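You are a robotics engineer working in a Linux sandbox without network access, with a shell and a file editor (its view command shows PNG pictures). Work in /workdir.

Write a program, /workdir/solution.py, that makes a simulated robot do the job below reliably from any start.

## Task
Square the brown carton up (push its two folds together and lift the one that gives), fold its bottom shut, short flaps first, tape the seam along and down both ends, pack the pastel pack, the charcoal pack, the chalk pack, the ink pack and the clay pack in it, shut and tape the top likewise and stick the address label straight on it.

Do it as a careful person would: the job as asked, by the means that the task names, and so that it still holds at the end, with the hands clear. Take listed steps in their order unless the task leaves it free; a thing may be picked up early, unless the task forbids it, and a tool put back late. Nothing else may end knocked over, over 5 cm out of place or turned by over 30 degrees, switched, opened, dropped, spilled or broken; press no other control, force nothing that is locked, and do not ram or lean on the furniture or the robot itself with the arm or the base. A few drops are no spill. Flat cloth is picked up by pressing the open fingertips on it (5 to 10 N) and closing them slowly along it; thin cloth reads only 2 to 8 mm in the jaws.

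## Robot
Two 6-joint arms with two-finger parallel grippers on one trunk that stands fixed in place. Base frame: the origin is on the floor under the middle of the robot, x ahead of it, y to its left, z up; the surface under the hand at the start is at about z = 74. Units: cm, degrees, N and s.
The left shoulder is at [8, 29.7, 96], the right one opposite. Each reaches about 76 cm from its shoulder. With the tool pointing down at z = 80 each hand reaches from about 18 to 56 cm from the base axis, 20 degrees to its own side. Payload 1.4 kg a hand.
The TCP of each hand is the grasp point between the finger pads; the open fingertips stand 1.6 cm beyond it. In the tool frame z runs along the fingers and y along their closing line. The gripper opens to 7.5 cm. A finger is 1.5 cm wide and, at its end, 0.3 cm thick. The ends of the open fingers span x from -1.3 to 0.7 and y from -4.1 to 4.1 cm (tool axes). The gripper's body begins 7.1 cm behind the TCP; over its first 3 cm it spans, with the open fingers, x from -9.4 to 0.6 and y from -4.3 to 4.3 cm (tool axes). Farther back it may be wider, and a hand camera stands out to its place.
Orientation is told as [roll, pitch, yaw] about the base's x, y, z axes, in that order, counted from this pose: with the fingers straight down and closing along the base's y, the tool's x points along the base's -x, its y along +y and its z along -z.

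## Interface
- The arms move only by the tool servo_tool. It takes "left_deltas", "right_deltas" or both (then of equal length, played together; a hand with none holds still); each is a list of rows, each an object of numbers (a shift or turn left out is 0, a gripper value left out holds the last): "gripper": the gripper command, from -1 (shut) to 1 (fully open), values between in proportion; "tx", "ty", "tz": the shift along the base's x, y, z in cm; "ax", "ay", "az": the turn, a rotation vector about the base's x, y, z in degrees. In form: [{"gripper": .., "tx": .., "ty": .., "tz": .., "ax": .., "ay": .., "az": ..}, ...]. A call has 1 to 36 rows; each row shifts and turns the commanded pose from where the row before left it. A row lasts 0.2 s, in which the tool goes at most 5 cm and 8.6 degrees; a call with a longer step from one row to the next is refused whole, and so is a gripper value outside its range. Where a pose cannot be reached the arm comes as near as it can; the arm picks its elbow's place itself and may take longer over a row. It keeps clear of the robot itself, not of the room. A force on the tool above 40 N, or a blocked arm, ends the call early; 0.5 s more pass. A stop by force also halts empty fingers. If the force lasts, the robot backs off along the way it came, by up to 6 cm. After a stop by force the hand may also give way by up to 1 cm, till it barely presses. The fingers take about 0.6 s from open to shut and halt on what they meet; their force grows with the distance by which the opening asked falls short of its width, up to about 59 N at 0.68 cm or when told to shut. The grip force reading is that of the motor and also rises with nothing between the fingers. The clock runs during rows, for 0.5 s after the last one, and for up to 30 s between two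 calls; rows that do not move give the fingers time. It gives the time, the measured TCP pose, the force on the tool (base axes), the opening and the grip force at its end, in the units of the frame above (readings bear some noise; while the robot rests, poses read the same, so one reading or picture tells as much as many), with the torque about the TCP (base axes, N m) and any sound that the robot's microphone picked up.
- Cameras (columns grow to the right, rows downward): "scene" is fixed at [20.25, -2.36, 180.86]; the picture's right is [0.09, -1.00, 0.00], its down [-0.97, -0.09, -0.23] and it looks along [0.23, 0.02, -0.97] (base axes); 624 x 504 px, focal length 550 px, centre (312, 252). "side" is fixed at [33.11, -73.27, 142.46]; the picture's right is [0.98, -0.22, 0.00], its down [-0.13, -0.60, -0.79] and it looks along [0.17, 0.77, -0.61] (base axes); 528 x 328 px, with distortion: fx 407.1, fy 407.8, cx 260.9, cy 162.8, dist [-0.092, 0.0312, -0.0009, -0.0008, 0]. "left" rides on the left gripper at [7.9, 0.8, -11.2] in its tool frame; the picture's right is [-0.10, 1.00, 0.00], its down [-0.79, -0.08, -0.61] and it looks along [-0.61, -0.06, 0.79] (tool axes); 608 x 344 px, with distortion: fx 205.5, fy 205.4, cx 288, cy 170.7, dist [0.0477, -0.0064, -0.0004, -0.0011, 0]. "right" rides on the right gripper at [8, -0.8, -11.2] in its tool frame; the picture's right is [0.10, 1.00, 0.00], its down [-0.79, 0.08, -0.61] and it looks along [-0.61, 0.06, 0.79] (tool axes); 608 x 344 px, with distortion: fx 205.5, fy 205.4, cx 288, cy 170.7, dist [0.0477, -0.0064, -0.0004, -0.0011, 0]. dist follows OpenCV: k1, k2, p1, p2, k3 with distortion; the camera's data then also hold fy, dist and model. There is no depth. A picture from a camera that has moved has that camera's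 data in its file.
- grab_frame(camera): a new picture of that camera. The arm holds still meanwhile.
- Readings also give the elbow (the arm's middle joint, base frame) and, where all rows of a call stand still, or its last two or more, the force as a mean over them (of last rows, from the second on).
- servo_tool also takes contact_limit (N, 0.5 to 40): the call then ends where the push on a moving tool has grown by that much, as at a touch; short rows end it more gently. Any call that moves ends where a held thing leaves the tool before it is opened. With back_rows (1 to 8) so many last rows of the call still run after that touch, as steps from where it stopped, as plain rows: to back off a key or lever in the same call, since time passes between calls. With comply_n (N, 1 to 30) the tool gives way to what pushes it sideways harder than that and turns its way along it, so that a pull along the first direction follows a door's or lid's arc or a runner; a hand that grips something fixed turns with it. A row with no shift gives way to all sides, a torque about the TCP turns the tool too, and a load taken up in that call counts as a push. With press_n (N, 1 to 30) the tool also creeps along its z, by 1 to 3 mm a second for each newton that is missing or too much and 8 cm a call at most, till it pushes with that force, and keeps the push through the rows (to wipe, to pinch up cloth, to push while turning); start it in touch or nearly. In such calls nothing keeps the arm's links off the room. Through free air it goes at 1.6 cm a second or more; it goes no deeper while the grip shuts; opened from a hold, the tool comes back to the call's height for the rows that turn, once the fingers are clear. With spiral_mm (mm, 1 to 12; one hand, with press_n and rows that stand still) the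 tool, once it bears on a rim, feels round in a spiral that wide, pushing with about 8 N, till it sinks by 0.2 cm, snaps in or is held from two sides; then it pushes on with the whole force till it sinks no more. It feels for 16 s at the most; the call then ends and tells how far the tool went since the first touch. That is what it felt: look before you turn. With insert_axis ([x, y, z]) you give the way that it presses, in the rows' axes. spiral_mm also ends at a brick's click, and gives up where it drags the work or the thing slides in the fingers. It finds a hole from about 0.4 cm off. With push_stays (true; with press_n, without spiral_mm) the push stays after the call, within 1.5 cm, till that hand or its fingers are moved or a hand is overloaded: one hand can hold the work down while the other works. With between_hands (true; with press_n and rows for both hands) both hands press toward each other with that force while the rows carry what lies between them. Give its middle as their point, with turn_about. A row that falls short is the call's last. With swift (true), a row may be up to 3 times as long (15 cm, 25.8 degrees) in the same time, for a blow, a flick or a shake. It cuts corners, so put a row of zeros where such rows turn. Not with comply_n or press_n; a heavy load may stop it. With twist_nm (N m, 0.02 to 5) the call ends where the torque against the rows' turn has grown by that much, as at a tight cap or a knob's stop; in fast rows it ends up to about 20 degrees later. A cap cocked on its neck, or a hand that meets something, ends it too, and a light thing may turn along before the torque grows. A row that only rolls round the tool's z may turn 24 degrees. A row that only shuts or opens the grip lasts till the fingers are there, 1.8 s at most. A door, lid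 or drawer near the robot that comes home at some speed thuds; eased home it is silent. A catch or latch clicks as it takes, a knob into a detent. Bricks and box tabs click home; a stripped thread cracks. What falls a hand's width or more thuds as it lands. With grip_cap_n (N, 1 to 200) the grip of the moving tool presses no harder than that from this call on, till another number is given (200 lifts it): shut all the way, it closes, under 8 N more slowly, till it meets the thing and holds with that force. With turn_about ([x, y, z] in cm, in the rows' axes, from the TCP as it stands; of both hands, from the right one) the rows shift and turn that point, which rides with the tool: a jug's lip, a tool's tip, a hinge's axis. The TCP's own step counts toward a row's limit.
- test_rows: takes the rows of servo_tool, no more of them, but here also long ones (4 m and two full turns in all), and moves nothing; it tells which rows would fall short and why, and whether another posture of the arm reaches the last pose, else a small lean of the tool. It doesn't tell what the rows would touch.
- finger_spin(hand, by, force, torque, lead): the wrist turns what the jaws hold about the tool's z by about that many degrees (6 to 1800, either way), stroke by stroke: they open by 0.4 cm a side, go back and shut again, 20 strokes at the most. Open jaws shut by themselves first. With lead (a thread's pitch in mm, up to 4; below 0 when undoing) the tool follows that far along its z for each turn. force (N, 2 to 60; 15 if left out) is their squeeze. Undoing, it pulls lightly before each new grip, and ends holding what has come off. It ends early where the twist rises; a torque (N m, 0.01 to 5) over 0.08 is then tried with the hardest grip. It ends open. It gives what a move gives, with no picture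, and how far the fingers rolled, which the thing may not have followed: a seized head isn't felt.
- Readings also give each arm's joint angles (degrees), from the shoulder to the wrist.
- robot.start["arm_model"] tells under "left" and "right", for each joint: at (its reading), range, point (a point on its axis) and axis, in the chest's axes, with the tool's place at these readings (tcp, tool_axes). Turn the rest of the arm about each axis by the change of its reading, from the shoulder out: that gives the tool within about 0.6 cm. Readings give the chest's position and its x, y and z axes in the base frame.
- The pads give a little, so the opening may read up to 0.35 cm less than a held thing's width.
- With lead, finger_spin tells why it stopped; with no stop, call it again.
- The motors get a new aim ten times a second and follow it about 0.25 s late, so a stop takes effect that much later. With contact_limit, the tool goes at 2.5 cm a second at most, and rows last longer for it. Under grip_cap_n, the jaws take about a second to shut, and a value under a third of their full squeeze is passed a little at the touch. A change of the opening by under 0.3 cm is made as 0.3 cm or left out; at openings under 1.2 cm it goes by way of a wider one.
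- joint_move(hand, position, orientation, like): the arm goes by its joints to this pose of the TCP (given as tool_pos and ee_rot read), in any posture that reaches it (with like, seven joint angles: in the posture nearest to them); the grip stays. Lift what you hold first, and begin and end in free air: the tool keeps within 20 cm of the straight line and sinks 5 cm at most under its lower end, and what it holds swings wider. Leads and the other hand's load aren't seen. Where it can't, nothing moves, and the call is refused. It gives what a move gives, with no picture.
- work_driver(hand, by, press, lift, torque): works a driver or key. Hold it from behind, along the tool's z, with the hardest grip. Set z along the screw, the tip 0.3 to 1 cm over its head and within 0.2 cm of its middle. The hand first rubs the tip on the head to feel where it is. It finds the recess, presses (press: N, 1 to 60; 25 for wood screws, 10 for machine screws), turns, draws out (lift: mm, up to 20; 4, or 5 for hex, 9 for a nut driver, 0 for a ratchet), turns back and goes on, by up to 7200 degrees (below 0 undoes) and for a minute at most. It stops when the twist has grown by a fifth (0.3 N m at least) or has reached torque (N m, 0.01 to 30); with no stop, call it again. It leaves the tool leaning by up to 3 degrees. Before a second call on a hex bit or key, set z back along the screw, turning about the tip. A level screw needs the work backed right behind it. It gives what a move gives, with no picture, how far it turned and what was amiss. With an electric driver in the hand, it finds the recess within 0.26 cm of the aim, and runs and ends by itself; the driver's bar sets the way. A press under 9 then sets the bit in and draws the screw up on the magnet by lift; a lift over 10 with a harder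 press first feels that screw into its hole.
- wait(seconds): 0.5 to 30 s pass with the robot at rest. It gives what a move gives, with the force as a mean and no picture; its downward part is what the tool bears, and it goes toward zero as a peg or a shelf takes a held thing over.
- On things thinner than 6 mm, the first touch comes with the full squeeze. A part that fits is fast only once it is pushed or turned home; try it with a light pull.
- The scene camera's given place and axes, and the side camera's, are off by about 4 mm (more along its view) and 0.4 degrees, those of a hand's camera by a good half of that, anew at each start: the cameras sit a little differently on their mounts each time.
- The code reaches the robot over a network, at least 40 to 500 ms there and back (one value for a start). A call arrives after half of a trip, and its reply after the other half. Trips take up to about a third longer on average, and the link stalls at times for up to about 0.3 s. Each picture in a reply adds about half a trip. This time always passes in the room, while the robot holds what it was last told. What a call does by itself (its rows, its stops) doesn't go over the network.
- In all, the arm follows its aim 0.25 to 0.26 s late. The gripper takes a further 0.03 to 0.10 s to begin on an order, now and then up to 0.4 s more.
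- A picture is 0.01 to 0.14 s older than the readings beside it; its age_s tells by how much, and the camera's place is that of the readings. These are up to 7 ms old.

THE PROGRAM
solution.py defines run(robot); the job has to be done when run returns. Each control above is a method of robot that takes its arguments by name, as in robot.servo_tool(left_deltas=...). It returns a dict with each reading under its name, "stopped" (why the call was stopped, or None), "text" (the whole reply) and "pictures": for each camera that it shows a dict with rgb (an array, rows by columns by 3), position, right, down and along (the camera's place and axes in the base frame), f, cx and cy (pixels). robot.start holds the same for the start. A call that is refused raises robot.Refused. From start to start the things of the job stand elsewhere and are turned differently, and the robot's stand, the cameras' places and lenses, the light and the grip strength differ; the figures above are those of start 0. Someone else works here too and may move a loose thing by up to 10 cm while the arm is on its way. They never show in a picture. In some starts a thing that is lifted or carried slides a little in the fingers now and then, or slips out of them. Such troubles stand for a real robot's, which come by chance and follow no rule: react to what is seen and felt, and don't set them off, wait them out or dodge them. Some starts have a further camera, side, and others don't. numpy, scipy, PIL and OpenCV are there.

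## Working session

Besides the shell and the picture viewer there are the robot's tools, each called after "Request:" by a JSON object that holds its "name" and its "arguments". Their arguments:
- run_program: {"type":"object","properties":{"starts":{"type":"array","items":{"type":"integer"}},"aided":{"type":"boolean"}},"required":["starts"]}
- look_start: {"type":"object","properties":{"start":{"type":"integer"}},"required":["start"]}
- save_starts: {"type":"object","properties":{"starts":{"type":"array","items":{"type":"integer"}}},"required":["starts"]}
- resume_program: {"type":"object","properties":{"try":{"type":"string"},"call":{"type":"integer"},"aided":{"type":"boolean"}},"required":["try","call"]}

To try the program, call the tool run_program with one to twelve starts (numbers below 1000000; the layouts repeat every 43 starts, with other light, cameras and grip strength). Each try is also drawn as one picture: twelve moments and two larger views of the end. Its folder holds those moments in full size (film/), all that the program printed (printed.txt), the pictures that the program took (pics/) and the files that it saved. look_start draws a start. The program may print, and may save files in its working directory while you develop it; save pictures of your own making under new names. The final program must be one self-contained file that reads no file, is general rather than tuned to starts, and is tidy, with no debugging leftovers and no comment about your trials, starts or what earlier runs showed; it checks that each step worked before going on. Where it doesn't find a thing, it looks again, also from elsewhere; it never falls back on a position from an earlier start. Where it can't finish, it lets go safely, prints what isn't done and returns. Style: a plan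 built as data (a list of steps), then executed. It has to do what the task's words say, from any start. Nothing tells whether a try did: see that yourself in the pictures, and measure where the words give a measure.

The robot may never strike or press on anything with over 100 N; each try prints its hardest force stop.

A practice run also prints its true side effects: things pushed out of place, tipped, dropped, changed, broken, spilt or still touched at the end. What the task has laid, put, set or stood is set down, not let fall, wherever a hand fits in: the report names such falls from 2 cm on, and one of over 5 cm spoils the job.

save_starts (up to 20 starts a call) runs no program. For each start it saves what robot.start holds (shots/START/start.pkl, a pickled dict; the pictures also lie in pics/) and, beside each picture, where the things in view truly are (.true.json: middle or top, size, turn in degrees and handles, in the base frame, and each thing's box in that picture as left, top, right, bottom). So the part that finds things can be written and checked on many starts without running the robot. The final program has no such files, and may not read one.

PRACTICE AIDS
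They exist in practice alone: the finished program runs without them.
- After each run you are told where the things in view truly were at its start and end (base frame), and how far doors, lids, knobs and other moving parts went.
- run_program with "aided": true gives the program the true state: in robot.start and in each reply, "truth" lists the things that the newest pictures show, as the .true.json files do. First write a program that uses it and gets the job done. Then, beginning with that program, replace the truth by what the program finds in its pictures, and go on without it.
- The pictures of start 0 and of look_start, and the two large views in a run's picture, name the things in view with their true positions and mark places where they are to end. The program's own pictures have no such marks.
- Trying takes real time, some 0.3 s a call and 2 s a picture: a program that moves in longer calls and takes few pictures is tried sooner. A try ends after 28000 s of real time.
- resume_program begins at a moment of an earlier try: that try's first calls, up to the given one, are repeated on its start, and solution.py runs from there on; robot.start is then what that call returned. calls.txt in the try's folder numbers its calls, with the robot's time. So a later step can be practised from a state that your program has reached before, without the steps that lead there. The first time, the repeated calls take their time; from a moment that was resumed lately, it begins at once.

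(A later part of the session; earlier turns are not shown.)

```bash
cd /workdir; ls; wc -l parts/*.py; cat solution.py; cat dev/dv.py; cat dev/ed.py
```

```text
dev
mont.py
parts
pics
runs
shots
solution.py
st.py
start0
v
   88 parts/p0_head.py
  241 parts/p1_motion.py
  148 parts/p2_sight.py
  187 parts/p3_things.py
  167 parts/p4_job.py
  218 parts/p5_square.py
  217 parts/p6_flaps.py
  200 parts/p7_tape.py
  158 parts/p8_packs.py
   97 parts/p9_plan.py
 1721 total
import sys; sys.path.insert(0,'/workdir/dev')
from dv import *
import dv
def run(robot):
    with logged():
        g,_=resume(robot,'082_start39/ck_04.pkl'); g.find('carton'); hold_flap(g,'left',short_grip)
        f=g.follow; k=[0]
        def follow(ways,*a,**kw):
            for i in range(len(next(iter(ways.values())))):
                f({h:w[i:i+1] for h,w in ways.items()},*a,**kw); g.pic('scene'); T=g.last; k[0]+=1
                print('   tip',g.spot('right',TIP).round(1),'aim',(g.aim['right'][0]+g.aim['right'][1]@TIP).round(1),'L',g.pose('left')[0].round(1),'rw',T.get('brown carton right wall',{}).get('centre'),'lw',T.get('brown carton left wall',{}).get('centre'),*true_carton(g,T)[1:],g.force('right'))
                if k[0]>=7: g.pic('right'); raise Failed('enough')
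        g.follow=follow
        fold_short(g,'right')
"""dev layer: loads the parts into one namespace, adds logging, truth and checkpoints"""
import glob, pickle, os, sys, time
for _f in sorted(glob.glob('/workdir/parts/p*.py')): exec(compile(open(_f).read(),_f,'exec'),globals())
np.set_printoptions(precision=2,suppress=True,linewidth=220)
V=vec
class DRig(Job):
    def __init__(s,robot,n=0):
        Job.__init__(s,robot); s.n=n; s.truth={}; s.k=0; s.heed(robot.start); s.log=[]; s.tag=''
    def __getstate__(s): return {k:v for k,v in s.__dict__.items() if k!='robot'}
    def heed(s,r):
        for t in r.get('truth') or []: s.truth[t['name']]=t
        if r.get('pictures'):
            s.last={t['name']:t for t in r.get('truth') or []}; s.aided=bool(s.truth)
            if 'scene' in r['pictures'] and s.last:
                c,yaw,_,_=true_carton(s,s.last)
                if c is not None and yaw==yaw: s.true_box=V(*c[:2],yaw)
    def call(s,control,**kw):
        s.n+=1; r=Rig.call(s,control,**kw); s.heed(r)
        for l in r.get('text','').split('\n'):
            if any(w in l.lower() for w in ('sound','heard','micro')): print('   SOUND [%d]'%s.n,l[:200])
        if control=='servo_tool' and 'out of reach' in r['text']: print('   !! [%d]'%s.n,[l[:200] for l in r['text'].split('\n') if 'out of reach' in l])
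        elif r.get('stopped') and 'contact_limit' not in kw:
            print('   !! [%d]'%s.n,r['stopped'][:110])
            for h in SIDE: s.show(h)
        return r
    def route(s,h,goal,width,ignore):
        w=Rig.route(s,h,goal,width,ignore); q=np.array([np.interp(np.linspace(0,3,31),range(4),j) for j in w.T]).T; c=s.clearance(h,q,width,ignore)
        if c[3:-3].min()<2: print('   route',h,'[%d] clearance'%s.n,c[::3].round(1))
        return w
    def show(s,h,tag=''):
        p,R=s.pose(h); q,m=inverse(h,*s.aim[h])
        print(f"[{s.n}] {tag} {h[0]} t{s.reading['clock']} p{p.round(1)} e{(p-s.aim[h][0]).round(1)} r{turn_between(s.aim[h][1],R).round(0)} m{m:.0f} F{s.force(h)} w{s.width(h)}")
    def pic(s,cam,name=''):
        r=s.call('grab_frame',camera=cam); P=r['pictures'][cam]; s.k+=1; name=f'p{s.k:03d}_{name}_{cam}'
        cv2.imwrite(name+'.png',P['rgb'][:,:,::-1])
        pickle.dump(dict(P=P,r={k:v for k,v in s.reading.items() if k not in('pictures','arm_model')},truth=r.get('truth'),aim=dict(s.aim),offset=s.offset,places=dict(s.places),n=s.n),open(name+'.pkl','wb'))
        return P
    def view(s,camera='scene'):
        P=s.pic(camera,s.tag); return View(P,s,s.offset if camera=='scene' else 0)
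    def save(s,name,extra=None):
        pickle.dump((s,extra),open(f'ck_{name}.pkl','wb')); print('CHECKPOINT',name,'call',s.n,'t',s.reading['clock'])
    def box(s,tag='',cam='scene'):
        r=s.call('grab_frame',camera=cam); T={t['name']:t for t in r['truth']}
        W={k:V(*T[n]['centre']) for k,n in (('f','brown carton'),('b','brown carton back wall'),('l','brown carton left wall'),('r','brown carton right wall')) if n in T}
        ax=[T[n]['axis'] for n in T if n.endswith('wall')]
        fl=' '.join('%s%s%d'%(k[13],k.split()[3][0],round(t['now'])) for k,t in sorted(T.items()) if k.endswith('flap') and abs(t['now'])>1.5)
        c=(W['f']+W['b'])/2 if 'f' in W and 'b' in W else (W['l']+W['r'])/2 if 'l' in W and 'r' in W else None
        yaw=T['brown carton']['yaw']%180 if 'brown carton' in T else None
        if tag is not None: print(tag,'c',None if c is None else c.round(1),'yaw',yaw,'axis',ax[:1],'shear',s.truth['brown carton left wall']['now'],fl,'F',s.force('left').round(),s.force('right').round())
        return c,yaw
    def world(s):
        for k,t in s.truth.items():
            if k.endswith('pack') or k in('red tape gun','label feeder'):
                s.solids[k.split()[-2] if 'gun' not in k else 'gun']=block(t['centre'],V(*t['size'])/2,turn(Z,t['yaw']))
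def old(robot,path):
    sys.path.insert(0,'/workdir/dev'); o=pickle.load(open('/workdir/runs/'+path,'rb'))
    s=DRig.__new__(DRig); s.robot=type('R',(),{'start':o.r}); Rig.__init__(s,s.robot); s.robot=robot; s.aim=dict(o.cmd); s.n=o.n; s.truth=o.truth; s.k=0; return s
def resume(robot,path):
    s,extra=pickle.load(open('/workdir/runs/'+path,'rb')); s.robot=robot; s.k=0; return s,extra
import contextlib, traceback
@contextlib.contextmanager
def logged():
    with open('log.txt','w',buffering=1) as f, contextlib.redirect_stdout(f):
        try: yield
        except Exception: traceback.print_exc(file=f)
def true_place(g,k):
    t=g.truth.get({'label':'address label','gun':'red tape gun','flat':'brown carton'}.get(k,k+' pack'))
    if t is None: return None
    if k=='gun': return V(*t['handles'][0][:2],t['yaw'])
    if k=='flat': return V(*(V(*t['centre'])+7.5*V(cos(t['yaw']),sin(t['yaw']),0))[:2],t['yaw']+180)
    return V(*t['centre'][:2],t['yaw']+90)
def err(g,k,p=None):
    t=true_place(g,k); p=g.places.get(k) if p is None else p
    return None if t is None or p is None else V(*(p-t)[:2],wrap(p[2]-t[2],180)).round(1)
def true_carton(g,T):
    W={k:V(*T[n]['centre']) for k,n in (('f','brown carton'),('b','brown carton back wall'),('l','brown carton left wall'),('r','brown carton right wall')) if n in T}
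    c=(W['f']+W['b'])/2 if 'f' in W and 'b' in W else (W['l']+W['r'])/2 if 'l' in W and 'r' in W else None
    sh=g.truth.get('brown carton left wall',{}).get('now',90); yaw=T['brown carton']['yaw']%180 if 'brown carton' in T else np.nan
    fl=' '.join('%s%s%d'%(k[13],k.split()[3][0],round(t['now'])) for k,t in sorted(T.items()) if k.endswith('flap') and abs(t['now'])>2.5)
    return c,yaw,sh,fl
def fmt(a): return '%.1f'%a if isinstance(a,(float,np.floating)) else str(a.round(1)) if isinstance(a,np.ndarray) else str([fmt(x) for x in a]).replace("'",'') if isinstance(a,(list,tuple)) else str(a)
def dbg(g,*a):
    if not isinstance(g,DRig): return
    key=a[-1] if isinstance(a[-1],str) and a[-1] in('truth','roller','pack','label') and len(a)>1 else None; s=' '.join(fmt(x) for x in (a[:-1] if key else a)); x=''
    try:
        if a[0] in('seek','seek near') and a[2] is not None:
            if a[1] in('carton','tube'):
                c,yaw,sh,fl=true_carton(g,g.last)
                if c is not None: x='err %s shear %d %s'%(fmt(V(*(a[2][:2]-c[:2]),wrap(a[2][2]-yaw,180))),sh,fl)
            elif a[1] in('label','gun','flat',*PACKS): x='err %s'%err(g,a[1],a[2])
        if key and g.aided:
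            g.call('grab_frame',camera='right' if key=='roller' else 'scene'); T=g.last
            if key=='truth': c,yaw,sh,fl=true_carton(g,T); x='| c %s yaw %.0f shear %.0f %s'%(fmt(c),yaw,sh,fl)
            if key=='roller' and 'red tape gun' in T:
                p=g.true_box; t,B=axes(p); G=T['red tape gun']; H=V(*G['handles'][0])-V(*p[:2],g.crease+LID); d=V(*G['centre'])-V(*G['handles'][0])
                z=complex(d@t,d[2]); z=z/abs(z)*np.sqrt(max(9.51**2-(d@B)**2,1))*np.exp(1j*np.radians(18.9))*23.76/9.51
                x='| true '+fmt(V(H@t+z.real,H[2]+z.imag,H@B+2.5*d@B,np.degrees(np.angle(-z))-8.47))
            if key in('pack','label'):
                if key=='pack': g.call('grab_frame',camera='left')
                t=g.truth[a[1]+' pack' if key=='pack' else 'address label']; p=g.true_box; A,B=axes(p); d=V(*t['centre'])-V(*p[:2],0)
                x='| s %.1f b %.1f z %s yaw %d tilt %d'%(d@A,d@B,t['foot_top_z'],wrap(t['yaw']+90-p[2],180),t['tilt'])
        if key=='roller': x+=' F '+fmt(g.force('right'))
    except Exception as e: x='?'+repr(e)
    print('[%d t%d]'%(g.n,g.reading['clock']),s,x)
def run_plan(g,first=0,last=99):
    """dev executor: no retries, a checkpoint after each step"""
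    for i,(words,step,*args) in list(enumerate(PLAN))[first:last+1]:
        g.tag='s%02d'%i; print('=====',i,words); step(g,*args); g.save('%02d'%i)
def sub(f,a,b,c=1):
    import glob
    p=glob.glob('/workdir/parts/%s*.py'%f[:2])[0]; s=open(p).read(); assert s.count(a)>=1,(f,a); open(p,'w').write(s.replace(a,b) if c==0 else s.replace(a,b,c))
```

```bash
cd /workdir; cat parts/p0*.py parts/p1*.py
```

```text
"""Squares up, tapes, packs, shuts and labels the brown carton.

Lengths are in cm, angles in degrees and forces in N, in the robot's base frame.
A pose is a pair (point, rotation matrix).
"""
import cv2
import numpy as np
from scipy.optimize import least_squares, minimize
from scipy.spatial.transform import Rotation

X, Y, Z = np.eye(3)
DOWN = np.diag([-1.0, 1.0, -1.0])
SIDE = {"left": 1, "right": -1}
TABLE = 74.0


class Failed(Exception):
    """A step did not work. It may name an earlier step from which the work has to be done again."""

    def __init__(self, words, redo=None):
        super().__init__(words)
        self.redo = redo


def vec(*values):
    return np.array(values, float)


def norm(v):
    return np.linalg.norm(v, axis=-1)


def unit(v):
    return v / norm(v)[..., None]


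def sin(degrees):
    return np.sin(np.radians(degrees))


def cos(degrees):
    return np.cos(np.radians(degrees))


def heading(v):
    return np.degrees(np.arctan2(v[..., 1], v[..., 0]))


def wrap(degrees, period=360):
    return (degrees + period / 2) % period - period / 2


def turn(axis, degrees):
    return Rotation.from_rotvec(np.multiply.outer(np.radians(degrees), unit(axis))).as_matrix()


def turn_between(a, b):
    return Rotation.from_matrix(b @ a.T).as_rotvec(degrees=True)


def frame(z, x):
    """The rotation whose z axis is z and whose x axis is nearest to x."""
    z = unit(z)
    y = unit(np.cross(z, x))
    return np.stack([np.cross(y, z), y, z], -1)


def at_height(point, z):
    return vec(point[0], point[1], z)


def shifted(pose, by):
    return pose[0] + by, pose[1]


def backed(pose, by):
    """The pose drawn back along its fingers."""
    return pose[0] - by * pose[1][:, 2], pose[1]


def compose(outer, inner):
    return outer[0] + outer[1] @ inner[0], outer[1] @ inner[1]


def placing(spot, point, rotation):
    """The pose that puts a spot given in tool axes on a point."""
    return point - rotation @ spot, rotation


# ---------------------------------------------------------------- the arms

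UPPER_ARM, FOREARM, WRIST, HAND, HAND_OFFSET, ELBOW_KINK = 26.4, 25.22, 7.4, 16.63, 4.4, 13.76
JOINT_LOW, JOINT_HIGH = vec(-148, -88, 22, -88, 2, -118), vec(173, 118, 175, 88, 178, 118)
JOINT_STIFFNESS = vec(80, 80, 80, 10, 10, 10) * 100
OPEN, NO_LOAD = 7.5, np.zeros((0, 4))


def arm_base(hand):
    return vec(6, 30 * SIDE[hand], 96)


def forward(hand, q):
    """Tool point, tool axes and the chain shoulder, elbow, wrist, hand for joint angles (..., 6)."""
    s = SIDE[hand]
    q1, q2, q3, q4, q5, q6 = (q[..., i, None] for i in range(6))
    out = cos(q1) * X - s * sin(q1) * Y
    side = np.cross(Z, out)
    shoulder = arm_base(hand) + 2 * out
    elbow = shoulder + UPPER_ARM * (sin(q2) * out + cos(q2) * Z)
    wrist = elbow + FOREARM * (sin(q2 + q3 - ELBOW_KINK) * out + cos(q2 + q3 - ELBOW_KINK) * Z)
    link = sin(q2 + q3 + q4) * out + cos(q2 + q3 + q4) * Z
    root = wrist + WRIST * link
    z = sin(q5) * link - s * cos(q5) * side
    across = sin(q5) * side + s * cos(q5) * link
    y = cos(q6) * across - s * sin(q6) * np.cross(z, across)
    x = np.cross(y, z)
    return root + HAND * z + HAND_OFFSET * x, np.stack([x, y, z], -1), (shoulder, elbow, wrist, root)


def inverse(hand, point, rotation):
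    """Joint angles for poses, and their margin in degrees; an arm near full stretch has little margin, too."""
    s = SIDE[hand]
    x, y, z = (rotation[..., i] for i in range(3))
    d = point - HAND * z - HAND_OFFSET * x - arm_base(hand)
    out = unit(d * (1, 1, 0))
    side = np.cross(Z, out)
    swing = np.degrees(np.arcsin(np.clip((z * side).sum(-1), -1, 1)))
    pitch = np.degrees(np.arctan2(-z[..., 2], (z * out).sum(-1)))
    link = cos(pitch)[..., None] * out - sin(pitch)[..., None] * Z
    u, v = (d * out).sum(-1) - 2 - WRIST * cos(pitch), d[..., 2] + WRIST * sin(pitch)
    span = np.hypot(u, v)
    bend = np.degrees(np.arccos(np.clip((span ** 2 - UPPER_ARM ** 2 - FOREARM ** 2) / (2 * UPPER_ARM * FOREARM), -1, 1)))
    q2 = np.degrees(np.arctan2(u, v) - np.arctan2(FOREARM * sin(bend), UPPER_ARM + FOREARM * cos(bend)))
    q3 = bend + ELBOW_KINK
    across = cos(swing)[..., None] * side - sin(swing)[..., None] * link
    roll = np.degrees(np.arctan2((np.cross(across, y) * z).sum(-1), (across * y).sum(-1)))
    q = np.stack([-s * heading(d), q2, q3, pitch - q2 - q3 + 90, 90 + s * swing, -s * roll], -1)
    slack = UPPER_ARM + FOREARM - span
    return q, np.minimum(np.minimum(q - JOINT_LOW, JOINT_HIGH - q).min(-1), 2.5 * (slack - 0.4))


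def pushing(hand, pose, spot, force):
    """The aim with which the soft joints bring a spot of the tool to bear with this force at this pose."""
    q = inverse(hand, *pose)[0]
    point, rotation, _ = forward(hand, q + np.vstack([np.zeros(6), 0.01 * np.eye(6)]))
    spots = point + rotation @ spot
    torque = (spots[1:] - spots[0]) @ force / np.radians(0.01)
    return forward(hand, np.clip(q + np.degrees(torque / JOINT_STIFFNESS), JOINT_LOW + 1, JOINT_HIGH - 1))[:2]


def bearing(hand, spot, point, rotation, force):
    """The aim with which a spot of the tool bears on a point with this force."""
    return pushing(hand, placing(spot, point, rotation), spot, force)


def hand_balls(width):
    """Balls (x, y, z, radius) in tool axes that fill the gripper and its camera."""
    finger = [(-0.3, 0.2, 1.0, 0.6), (-0.6, 0.3, -0.8, 1.0), (-2.2, 0.3, -1.0, 0.7), (-0.8, 0.7, -3.2, 1.3),
              (-3.8, 0.5, -3.4, 1.2), (-1.0, 0.9, -5.8, 1.5), (-4.0, 0.8, -5.8, 1.5), (-6.6, 0.6, -6.0, 1.3)]
    balls = [(x, s * (y + width / 2), z, r) for x, y, z, r in finger for s in (-1, 1)]
    balls += [(x, y, -8.8, 1.8) for x in (-1.2, -4.4, -7.6) for y in (-3, 0, 3)]
    balls += [(-4.4, 0, -12.5, 3.3), (1.5, 0, -12, 1.0), (4.5, 0, -12, 1.0), (8.5, 0, -12.2, 2.0)]
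    return np.array(balls)


def arm_balls(hand, q, balls):
    """Centres (..., n, 3) and radii (n) of the balls of a whole arm."""
    point, rotation, (shoulder, elbow, wrist, root) = forward(hand, q)
    motor = root + 5.2 * np.cross(unit(root - wrist), unit(np.cross(Z, wrist - arm_base(hand))))
    links = [elbow + f * (wrist - elbow) for f in (0, 0.25, 0.5, 0.75, 1)] + [root, motor, (shoulder + elbow) / 2]
    tool = point[..., None, :] + balls[:, :3] @ np.swapaxes(rotation, -1, -2)
    return np.concatenate([np.stack(links, -2), tool], -2), np.r_[5, 4, 3.6, 3.6, 4, 4, 3.4, 4.5, balls[:, 3]]


def block(centre, half, rotation=np.eye(3)):
    return vec(*centre), rotation, vec(*half)


def block_distance(solid, points):
    centre, rotation, half = solid
    d = np.abs((points - centre) @ rotation) - half
    return norm(np.maximum(d, 0)) + np.minimum(d.max(-1), 0)


def between(a, b, count):
    spin = turn_between(a[1], b[1])
    return [(a[0] + f * (b[0] - a[0]), Rotation.from_rotvec(f * spin, degrees=True).as_matrix() @ a[1])
            for f in np.arange(1, count + 1) / count]


class Rig:
    """Moves the arms, and knows what they must keep clear of."""

    def __init__(self, robot):
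        self.robot, self.reading = robot, robot.start
        self.aim = {hand: self.pose(hand) for hand in SIDE}
        self.load = dict.fromkeys(SIDE, NO_LOAD)
        self.solids = {"table": block((80, 0, TABLE - 5), (70, 120, 5)), "mount": block((-5, 0, 86), (20, 45, 3)),
                       "mast": block((-4, 0, 130), (3, 3, 45))}
        self.random = np.random.default_rng(0)

    def pose(self, hand):
        rotation = Rotation.from_euler("xyz", self.reading[hand + "_ee_rot"], degrees=True).as_matrix()
        return vec(*self.reading[hand + "_tool_pos"]), rotation @ DOWN

    def spot(self, hand, spot):
        point, rotation = self.pose(hand)
        return point + rotation @ spot

    def width(self, hand):
        return self.reading[hand + "_width"]

    def force(self, hand):
        return vec(*self.reading[hand + "_force"])

    def call(self, control, **arguments):
        reply = getattr(self.robot, control)(**arguments)
        if "left_tool_pos" in reply:
            self.reading = reply
        return reply

    def wait(self, seconds):
        self.call("wait", seconds=seconds)

    def play(self, paths, widths=None, hold=0, may_stop=False, **options):
        """Runs the hands through lists of poses, a row each. Where they may stop, it tells why they did."""
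        count = max(len(path) for path in paths.values()) + hold
        paths = {hand: path + path[-1:] * (count - len(path)) for hand, path in paths.items()}
        for first in range(0, count, 36):
            deltas = {}
            for hand, path in paths.items():
                rows = deltas[hand + "_deltas"] = []
                for pose in path[first:first + 36]:
                    step = np.r_[pose[0] - self.aim[hand][0], turn_between(self.aim[hand][1], pose[1])]
                    rows.append(dict(zip(("tx", "ty", "tz", "ax", "ay", "az"), step.round(4).tolist())))
                    self.aim[hand] = pose
                if first == 0 and hand in (widths or {}):
                    rows[0]["gripper"] = float(np.clip(2 * widths[hand] / OPEN - 1, -1, 1))
            reply = self.call("servo_tool", **deltas, **options)
            stop = reply["stopped"] or ("out of reach" if "out of reach" in reply["text"] else None)
            if stop:
                self.aim.update({hand: self.pose(hand) for hand in paths})
                if may_stop:
                    return stop
                raise Failed(f"the move was stopped: {stop}")
        return None

    def follow(self, ways, speed=3.0, spin=7.0, **options):
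        """Moves the hands together on straight lines through lists of poses."""
        paths = {hand: [self.aim[hand]] for hand in ways}
        for goals in zip(*ways.values()):
            count = 1
            for hand, goal in zip(ways, goals):
                last = paths[hand][-1]
                joints = np.abs(inverse(hand, *goal)[0] - inverse(hand, *last)[0]).max()
                count = max(count, norm(goal[0] - last[0]) / speed, norm(turn_between(last[1], goal[1])) / spin, joints / 9)
            for hand, goal in zip(ways, goals):
                paths[hand] += between(paths[hand][-1], goal, int(np.ceil(count - 1e-6)))
        return self.play({hand: path[1:] for hand, path in paths.items()}, **options)

    def line(self, hand, *poses, width=None, **options):
        return self.follow({hand: poses}, widths=None if width is None else {hand: width}, **options)

    def shift(self, hand, by, **options):
        return self.line(hand, shifted(self.aim[hand], by), **options)

    def grip(self, hand, width, **options):
        if self.line(hand, self.aim[hand], width=width, hold=3, may_stop=True, **options):
            self.wait(0.5)

    def settle(self, hand, point, within=0.2, tries=2):
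        """Takes out what friction and load leave between the tool and a point."""
        for _ in range(tries):
            error = point - self.pose(hand)[0]
            if norm(error) > within:
                self.shift(hand, error, hold=1)

    def clearance(self, hand, q, width=None, ignore=(), other=True):
        """The least gap between an arm, with its load, and the solids and the other arm."""
        balls = np.vstack([hand_balls(self.width(hand) if width is None else width), self.load[hand]])
        centres, radii = arm_balls(hand, q, balls)
        gaps = [(block_distance(solid, centres) - radii).min(-1) for name, solid in self.solids.items()
                if not name.startswith(ignore)]
        if other:
            far = "right" if hand == "left" else "left"
            balls = np.vstack([hand_balls(self.width(far)), self.load[far]])
            others, sizes = arm_balls(far, inverse(far, *self.pose(far))[0], balls)
            squares = (centres ** 2).sum(-1)[..., None] + (others ** 2).sum(-1) - 2 * centres @ others.T
            gaps.append((np.sqrt(np.maximum(squares, 0)) - radii[:, None] - sizes).min((-1, -2)) - 1)
        return np.min(gaps, 0)

    def route(self, hand, goal, width, ignore):
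        """Joint angles through which an arm gets to a pose with room to spare."""
        (start, _), (end, margin) = inverse(hand, *self.aim[hand]), inverse(hand, *goal)
        if margin < 0:
            raise Failed(f"the {hand} arm cannot reach {goal[0].round()}")
        ends = self.clearance(hand, np.array([start, end]), width, ignore)
        f = np.linspace(0, 1, 25)
        wanted = np.minimum(3, np.minimum(ends[0] - 0.3 + 8 * f, ends[1] - 0.3 + 8 * (1 - f)))
        mix = np.array([np.interp(f, (0, 1 / 3, 2 / 3, 1), row) for row in np.eye(4)]).T
        best, cost, spread = start + np.linspace(0, 1, 4)[:, None] * (end - start), np.inf, 0
        for spread in (0, 15, 25, 25, 15, 30, 10, 20, 10, 30, 10, 5):
            ways = best + np.zeros((60 if spread else 1, 1, 1))
            ways[:, 1:3] += spread * self.random.normal(size=(len(ways), 1, 6)) * (0.7, 1, 1, 1, 1, 0.5)
            ways[:, 1:3] += spread * self.random.normal(size=(len(ways), 2, 6)) * 0.4
            ways[:, 1:3] = np.clip(ways[:, 1:3], JOINT_LOW + (5, 60, 32, 2, 8, 0), JOINT_HIGH - (5, 5, 4, 2, 8, 0))
            lack = np.maximum(wanted - self.clearance(hand, mix @ ways, width, ignore), 0).max(-1)
            costs = 400 * lack + np.abs(np.diff(ways, axis=1)).max(-1).sum(-1)
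            if costs.min() < cost:
                best, cost, short = ways[costs.argmin()], costs.min(), lack[costs.argmin()]
            if short < 0.2:
                break
        if short > 2:
            raise Failed(f"the {hand} arm finds no free way to {goal[0].round()}")
        return best

    def travel(self, hand, goal, width=None, ignore=(), speed=4.6, spin=8.0, hold=0):
        """Moves a hand through free air, round what is in the way."""
        way = self.route(hand, goal, None if width is None else max(width, self.width(hand)), ignore)
        f = np.linspace(0, 3, 241)
        q = np.array([np.interp(f, range(4), joint) for joint in way.T]).T
        points, rotations, _ = forward(hand, q)
        spins = Rotation.from_matrix(rotations[1:] @ np.swapaxes(rotations[:-1], 1, 2)).magnitude()
        rows = np.max([norm(np.diff(points, axis=0)) / speed, np.degrees(spins) / spin, np.abs(np.diff(q, axis=0)).max(1) / 10], 0)
        rows = np.r_[0, np.cumsum(rows * np.interp(f[1:], (0, 0.3, 2.6, 3), (1.6, 1, 1, 1.8)) + 1e-6)]
        marks = np.interp(np.linspace(0, rows[-1], int(rows[-1]) + 2)[1:], rows, f)
        points, rotations, _ = forward(hand, np.array([np.interp(marks, range(4), joint) for joint in way.T]).T)
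        self.play({hand: list(zip(points, rotations))}, None if width is None else {hand: width}, hold)
```

```bash
cd /workdir; cat parts/p2*.py parts/p3*.py
```

```text
# ---------------------------------------------------------------- pictures

# Hues as (log red/green, log blue/green), counted from the blue mat's.
HUES = {
    "mat": [(0, 0), (0.08, -0.03), (-0.06, 0.04)],
    "grey": [(0.24, -0.17), (0.32, -0.25)],
    "brown": [(0.48, -0.48), (0.56, -0.58)],
    "orange": [(0.7, -0.72), (0.82, -0.95), (0.92, -1.3)],
    "yellow": [(0.42, -0.9), (0.5, -1.3)],
    "red": [(0.72, -0.3), (1.0, -0.34), (1.35, -0.5)],
    "green": [(0.05, -0.42), (-0.15, -0.56), (-0.35, -0.72)],
    "blue": [(0.1, 0.17), (0, 0.3), (-0.12, 0.45)],
}
COLOURS = list(HUES) + ["dark", "white", "hidden"]
HIDDEN = COLOURS.index("hidden")
MAT_TONE = vec(-0.25, 0.16, 4.7)
CORNERS = np.array([(x, y, z) for x in (-1, 1) for y in (-1, 1) for z in (-1, 1)])


def colour_map(rgb):
    """For each pixel, its place in COLOURS."""
    log = np.log(cv2.GaussianBlur(rgb.astype(np.float32), (0, 0), 0.6) + 4)
    tone = np.stack([log[..., 0] - log[..., 1], log[..., 2] - log[..., 1], log.mean(-1)], -1)
    mat = (norm(tone[..., :2] - MAT_TONE[:2]) < 0.2) & (tone[..., 2] > 3.8)
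    tone -= np.median(tone[mat], 0) if mat.sum() > 3000 else MAT_TONE
    colours = np.argmin([np.min([np.hypot(tone[..., 0] - a, tone[..., 1] - b) for a, b in hues], 0) for hues in HUES.values()], 0)
    mat = (norm(tone[..., :2]) < 0.1).astype(np.float32)
    light = tone[..., 2] - cv2.blur(mat * tone[..., 2], (51, 51)) / (cv2.blur(mat, (51, 51)) + 0.02)
    grey = colours == COLOURS.index("grey")
    colours[grey & (light < -0.3)] = COLOURS.index("dark")
    colours[grey & (light > 0.3)] = COLOURS.index("white")
    return colours.astype(np.uint8)


def corners(solid):
    centre, rotation, half = solid
    return centre + (CORNERS * half) @ rotation.T


def hand_parts(pose, width):
    """The fingers and the gripper's body as convex sets of points."""
    finger = np.array([(x, y, z) for z, wide, thick in ((1.8, 1.2, 0.5), (-4.5, 7, 2.4), (-7.1, 9, 2.4))
                       for x in (0.9, -wide) for y in (width / 2 - 0.15, width / 2 + thick)])
    body = corners(block((-4.4, 0, -8.6), (5.2, 5.5, 1.7)))
    return [pose[0] + part @ pose[1].T for part in (finger, finger * (1, -1, 1), body)]


class View:
    """A picture sorted into colours, with the robot's own arms blanked."""

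    def __init__(self, picture, rig=None, offset=0):
        self.origin = picture["position"] + offset * np.ones(3)
        self.axes = Rotation.from_matrix(np.array([picture[name] for name in ("right", "down", "along")])).as_matrix()
        self.focal = vec(picture["f"], picture.get("fy", picture["f"]))
        self.centre = vec(picture["cx"], picture["cy"])
        self.rgb = picture["rgb"]
        if "dist" in picture:
            matrix = np.array([(self.focal[0], 0, self.centre[0]), (0, self.focal[1], self.centre[1]), (0, 0, 1)])
            self.rgb = cv2.undistort(self.rgb, matrix, vec(*picture["dist"]))
        self.colours = colour_map(self.rgb)
        hidden = (self.rgb.max(-1) == 0).astype(np.uint8) if "dist" in picture else np.zeros_like(self.colours)
        for hand in SIDE if rig else ():
            pose = rig.pose(hand)
            hidden |= self.outline(hand_parts(pose, rig.width(hand)))
            if norm(pose[0] - self.origin) > 15:
                centres, radii = arm_balls(hand, inverse(hand, *pose)[0], hand_balls(0)[-4:])
                for pixel, depth, radius in zip(self.project(centres), self.depth(centres), radii + 1):
                    if depth > radius:
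                        cv2.circle(hidden, tuple(pixel.astype(int).tolist()), int(self.focal[0] * radius / depth), 1, -1)
        self.colours[hidden > 0] = HIDDEN

    def depth(self, points):
        return (points - self.origin) @ self.axes[2]

    def project(self, points):
        local = (points - self.origin) @ self.axes.T
        return self.centre + self.focal * np.clip(local[..., :2] / np.maximum(local[..., 2:], 0.5), -20, 20)

    def on_level(self, pixels, z):
        """Where the sight lines of pixels meet a height."""
        rays = np.concatenate([(pixels - self.centre) / self.focal, np.ones_like(pixels[..., :1])], -1) @ self.axes
        return self.origin + rays * (z - self.origin[2]) / np.minimum(rays[..., 2:], -1e-3)

    def weights(self, other=0.0, **weights):
        return np.array([weights.get(name, 0 if name == "hidden" else other) for name in COLOURS], np.float32)[self.colours]

    def colour_at(self, points):
        pixels = self.project(points).round().astype(int)
        inside = ((pixels >= 0) & (pixels < self.colours.shape[::-1])).all(-1)
        pixels = pixels * inside[..., None]
        return np.array(COLOURS)[np.where(inside, self.colours[pixels[..., 1], pixels[..., 0]], HIDDEN)]

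    def outline(self, parts):
        """The pixels that convex sets of points cover."""
        mask = np.zeros_like(self.colours)
        for part in parts:
            if self.depth(part).max() > 1:
                cv2.fillConvexPoly(mask, cv2.convexHull((self.project(part) * 16).round().astype(np.int32)), 1, shift=4)
        return mask

    def blank(self, *solids):
        self.colours[self.outline([corners(solid) for solid in solids]) > 0] = HIDDEN

    def share(self, parts, *colours):
        """The part of an outline's visible pixels that has one of these colours, and their number."""
        seen = self.colours[(self.outline(parts) > 0) & (self.colours != HIDDEN)]
        return np.isin(seen, [COLOURS.index(name) for name in colours]).sum() / max(len(seen), 1), len(seen)

    def patches(self, z, least, *colours):
        """The points, at a height, of each patch of these colours that covers so many square cm; largest first."""
        mask = np.isin(self.colours, [COLOURS.index(name) for name in colours]).astype(np.uint8)
        mask = cv2.morphologyEx(cv2.morphologyEx(mask, cv2.MORPH_OPEN, np.ones((2, 2))), cv2.MORPH_CLOSE, np.ones((3, 3)))
        count, labels, stats, _ = cv2.connectedComponentsWithStats(mask)
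        found = []
        for label in 1 + np.flatnonzero(stats[1:, 4] > 12):
            points = self.on_level(np.argwhere(labels == label)[:, ::-1].astype(float), z)
            area = np.sum(self.depth(points) ** 3) / self.focal.prod() / (self.origin[2] - z)
            if area > least:
                found.append((area, points))
        return [points for _, points in sorted(found, key=lambda item: -item[0])]

    def spots(self, z, apart, *colours):
        """The thickest spots of these colours, at a height and so far apart."""
        mask = np.isin(self.colours, [COLOURS.index(name) for name in colours]).astype(np.uint8)
        thickness = cv2.distanceTransform(cv2.morphologyEx(mask, cv2.MORPH_CLOSE, np.ones((2, 2))), cv2.DIST_L2, 5)
        rows, columns = np.nonzero((thickness >= cv2.dilate(thickness, np.ones((7, 7)))) & (thickness > 1.5))
        points = self.on_level(np.stack([columns, rows], -1).astype(float), z)
        sizes, found = thickness[rows, columns] * self.depth(points) / self.focal[0], []
        for i in np.argsort(-sizes):
            if 0.45 < sizes[i] < 5 and all(norm(points[i, :2] - other) > apart for other in found):
                found.append(points[i, :2])
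        return found

    def fit(self, layers, starts, steps, doubt=lambda values: 0):
        """The values with which a shape best covers its colours.

        Each layer is a function from values to convex parts, with a weight for each pixel.
        """
        def cost(values):
            return doubt(values) - sum(cv2.sumElems(cv2.copyTo(weights, self.outline(shape(values))))[0] for shape, weights in layers)

        def refine(values, scale):
            simplex = values + scale * np.vstack([np.zeros(len(steps)), np.diag(steps)])
            return minimize(cost, values, method="Nelder-Mead", options=dict(initial_simplex=simplex, xatol=0.1 * scale, fatol=1e9)).x

        best = min((refine(values, 1) for values in sorted((vec(*start) for start in starts), key=cost)[:4]), key=cost)
        return refine(refine(best, 0.5), 0.25)

# ---------------------------------------------------------------- the things; a place is (x, y, yaw)

PACKS = {"pastel": ("orange", vec(8.5, 5.6, 2.4)), "charcoal": ("dark", vec(10, 4, 2.2)),
         "chalk": ("green", vec(8.2, 5.2, 2.8)), "ink": ("blue", vec(6.2, 4.2, 4)), "clay": ("red", vec(7, 4.5, 2.4))}
LABEL, LABEL_Z = vec(11.4, 7.6, 0), 81.5
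GUN_Z, ROLL, ROLLER, GUN_WEIGHT_AT = 76.9, vec(13, 2.6, 0), vec(23.5, -3.5, 0), vec(11, 1, 0)
HALF_LONG, HALF_SHORT, FLAP = 11.2, 7.7, 7.5
BOTTOM_UP, UPRIGHT, LID = 91.3, 84.3, 0.55  # the heights of the upper short flaps' creases, and of the shut lid over them


def on(place, local, z=0):
    """Points given in a place's own axes, their heights counted from z."""
    return vec(place[0], place[1], z) + np.asarray(local) @ turn(Z, place[2]).T


def standing(place, size, floor=TABLE):
    return block((place[0], place[1], floor + size[2] / 2), vec(*size) / 2, turn(Z, place[2]))


def disc(centre, radius, low, high):
    return np.array([centre + vec(radius * cos(a), radius * sin(a), z) for a in range(0, 360, 20) for z in (low, high)])


def flat_shape(place):
    return [corners(standing(place, (37.5, 24.7, 0.8)))]


def gun_handle(place):
    return [on(place, corners(block((0.3, 0, 0), (6.3, 1.15, 1.5))), GUN_Z), on(place, disc(ROLL, 3.6, 2.7, 2.8), GUN_Z)]


def gun_roll(place):
    return [on(place, disc(ROLL, 5.3, -2.4, 2.4), GUN_Z)]


def label_shape(place, z=LABEL_Z):
    return [corners(standing(place, LABEL, z))]


def middle(points):
    return points[:, :2].mean(0)


def find_flat(view, near=None):
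    """The place of the flat carton; its yaw runs along its length, to the left."""
    weights = view.weights(brown=1, mat=-1)
    spots = [near[:2]] if near is not None else [middle(p) for p in view.patches(TABLE, 60, "brown") if middle(p)[0] < 70]
    starts = [(x + dx, y + dy, yaw) for x, y in spots[:3] for dx in (-4, 0, 4) for dy in (-4, 0, 4) for yaw in range(50, 131, 10)]
    if starts:
        place = view.fit([(flat_shape, weights)], starts, (2, 2, 5))
        if view.share(flat_shape(place), "brown")[0] > 0.85:
            return place
    return None


def axes(place):
    """The ways along the carton to its left end, and across it away from the robot."""
    return turn(Z, place[2]) @ X, turn(Z, place[2]) @ -Y


def tube_shape(place):
    """The walls of the squared carton that lies on a short side; a fourth value is the angle at its corners."""
    along, across = axes(place)
    foot = [at_height(place, TABLE) + side * HALF_SHORT * along for side in (-1, 1)]
    ring = foot + [point + 2 * HALF_LONG * (sin(place[3]) * Z + cos(place[3]) * along) for point in foot[::-1]]
    return [np.array([point + end * across for point in (ring[i - 1], ring[i]) for end in (-12.4, 12.4)]) for i in range(4)]


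def carton_shape(place, crease, short, long):
    """The standing carton with its flaps folded by these angles; a fourth value is the angle at its corners."""
    a, b = turn(Z, place[2] + (90 - place[3]) / 2) @ X * HALF_LONG, turn(Z, place[2] + (90 + place[3]) / 2) @ X * HALF_SHORT
    parts, floor = [], []
    for out, edge, angle in ((a, b, short), (-a, b, short), (b, a, long), (-b, a, long)):
        rim = at_height(place, crease + 0.2) + out + np.array([edge, -edge])
        inward = -unit(out - edge * (out @ edge) / (edge @ edge))
        floor.append(rim - (crease + 0.2 - TABLE) * Z)
        parts += [np.vstack([rim, floor[-1]]), np.vstack([rim, rim + FLAP * (cos(angle) * Z + sin(angle) * inward)])]
    return parts + [np.vstack(floor)] * (crease == UPRIGHT)


def find_brown(view, shape, near, slack=4):
    """The place and corner angle with which a shape of the carton fits the picture."""
    weights = view.weights(brown=1, orange=0.5, mat=-1)
    expected, scale = np.r_[near[:3], 90], vec(1, 1, 4, slack)
    far = [middle(patch) for patch in view.patches(TABLE + 10, 80, "brown", "orange") if norm(middle(patch) - near[:2]) < 25]
    for starts in ([expected + (x, y, yaw, 0) for x in (-2, 0, 2) for y in (-2, 0, 2) for yaw in (-10, 0, 10)],
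                   [(x, y, near[2] + yaw, 90) for x, y in far[:2] for yaw in range(-90, 90, 15)]):
        if starts:
            place = view.fit([(shape, weights)], starts, (1, 1, 4, 4), lambda values: 4 * np.abs((values - expected) / scale).sum())
            bare, count = view.share(shape(place), "mat")
            brown = view.share(shape(place), "brown", "orange")[0]
            if bare < 0.06 and brown > 0.55 and count > 0.35 * view.outline(shape(place)).sum():
                return place
    return None


def find_pack(view, name, likely, floor=TABLE):
    """The place of a pack that lies flat at a height, at a spot that is likely."""
    colour, size = PACKS[name]

    def shape(place, grown=0):
        return [corners(standing(place, size + (grown, grown, 0), floor))]

    def band(place):
        return [on(place, size * [(x, y, 1) for x in (0.14, 0.42) for y in (-0.46, 0.46)], floor)]

    body = view.weights(-1, **{"grey": 0.3, "white": 0.3, "brown": -0.7, colour: 1})
    layers = [(shape, 1.3 * body), (lambda place: shape(place, 1.6), -0.3 * body), (band, view.weights(white=0.7, **{colour: -0.7}))]
    best, best_mark = None, 0.55
    for x, y in [spot for spot in view.spots(floor + size[2], 4, colour) if likely(spot)][:8]:
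        starts = [(x + d * cos(yaw), y + d * sin(yaw), yaw) for yaw in range(0, 360, 20) for d in (0, 1.5, 3)]
        place = view.fit(layers, starts, (1, 1, 8))
        (own, count), (wide, wide_count) = (view.share(shape(place, grown), colour, "white", "grey") for grown in (0, 2.4))
        spill = (wide * wide_count - own * count) / max(wide_count - count, 1)
        mark = min(own, 3 * view.share(shape(place), colour)[0], 0.2 + view.share(band(place), "white", "grey")[0],
                   1.3 * count / max(view.outline(shape(place)).sum(), 1)) - 0.6 * max(spill - 0.25, 0)
        if mark > best_mark:
            best, best_mark = place, mark
    return best


def find_gun(view, near=None):
    """The place of the tape gun's handle; its yaw points to the nose."""
    layers = [(gun_handle, view.weights(-1, red=1)), (gun_roll, view.weights(-1, red=0.5, orange=1, yellow=0.5, brown=0.4))]
    spots = [middle(patch) for patch in view.patches(GUN_Z + 2, 8, "red")]
    starts = [(*(spot - turn(Z, yaw)[:2] @ part), yaw) for spot in spots for part in (0 * ROLL, ROLL) for yaw in range(-180, 180, 15)]
    starts = starts if near is None else [near] + [start for start in starts if norm(near[:2] - start[:2]) < 14]
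    if starts:
        place = view.fit(layers, starts, (1, 1, 5))
        (red, count), (roll, _) = view.share(gun_handle(place)[:1], "red"), view.share(gun_roll(place), "red", "orange", "brown")
        if red > 0.7 and roll > 0.7 and count > 0.4 * view.outline(gun_handle(place)[:1]).sum() > 0:
            return place
    return None


def find_label(view, z=LABEL_Z, near=None):
    """The place of the address label; its yaw runs along its length."""
    weights = view.weights(-1, white=1, grey=-0.2, dark=-0.5)
    best, best_mark = None, 0.45
    for patch in view.patches(z, 25, "white"):
        x, y = middle(patch)
        if np.ptp(patch, axis=0).max() > 20 or (norm(near[:2] - (x, y)) > 14 if near is not None else not (45 < x < 95 and -45 < y < 5)):
            continue
        place = view.fit([(lambda p: label_shape(p, z), weights)], [(x, y, yaw) for yaw in range(-90, 90, 10)], (1, 1, 5))
        rim = on(place, [(x, y, 0) for x in range(-2, 7) for y in (-4.8, 4.8)], z)
        mark = view.share(label_shape(place, z), "white", "grey")[0] - np.mean(view.colour_at(rim) == "white")
        if mark > best_mark:
            best, best_mark = vec(place[0], place[1], wrap(place[2], 180)), mark
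    return best


def find_room(view):
    """The table's front edge, and solids for the wall, the board and the cloth."""
    patches = view.patches(TABLE, 40, "mat")
    if not patches:
        raise Failed("the table is not in view")
    mat = np.vstack([patch for patch in patches if abs(middle(patch)[1] - 5) < 50 and 15 < middle(patch)[0] < 95])
    front, left = np.percentile(mat[:, 0], 0.3), np.percentile(mat[:, 1], 99.8)
    lines = np.arange(0, 31, 3)
    ends = np.array([np.max(mat[abs(mat[:, 1] - y) < 1, 0], initial=55) for y in lines])
    slope = np.median([(ends[j] - ends[i]) / (lines[j] - lines[i]) for j in range(len(lines)) for i in range(j)])
    board = (np.median(ends - slope * lines), 0, -np.degrees(np.arctan(np.clip(slope, -0.3, 0.3))))
    solids = {"wall": block((50, max(left, 40) + 6, 110), (90, 5, 60)),
              "board": block(on(board, (5, 12, 95)), (5, 32, 21), turn(Z, board[2]))}
    cloth = [patch for patch in view.patches(TABLE + 2, 25, "yellow") if middle(patch)[1] < -30]
    low, high = np.percentile(cloth[0], (0.5, 99.5), axis=0) if cloth else (vec(35, -70, 76), vec(65, -42, 76))
    solids["cloth"] = block((low + high) / 2, (high - low) / 2 + (0, 0, 3))
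    return front, solids


def fingertips(pose, shift):
    cuts = [[(x, y * half, z) for x in (0.55, -wide) for y in (-1, 1)] for z, wide, half in ((1.4, 0.5, 0.3), (-1.2, 2.2, 0.9), (-4.4, 5.5, 1.6))]
    return [pose[0] + vec(*shift, 0) + np.array(a + b) @ pose[1].T for a, b in zip(cuts, cuts[1:])]


def find_fingertips(view, pose):
    """How far from their reading the picture shows shut fingertips."""
    near = view.outline([disc(pose[0] + 1.6 * pose[1][:, 2], 4, 0, 0)])
    weights = view.weights(-1, dark=1, grey=1) * near
    starts = [(x, y) for x in range(-2, 3) for y in range(-2, 3)]
    shift = view.fit([(lambda s: fingertips(pose, s), weights)], starts, (0.5, 0.5))
    return vec(*shift, 0) if norm(shift) < 2.6 and view.share(fingertips(pose, shift), "dark", "grey")[0] > 0.8 else None


def around(place, distance):
    return lambda spot: norm(spot - place[:2]) < distance
```

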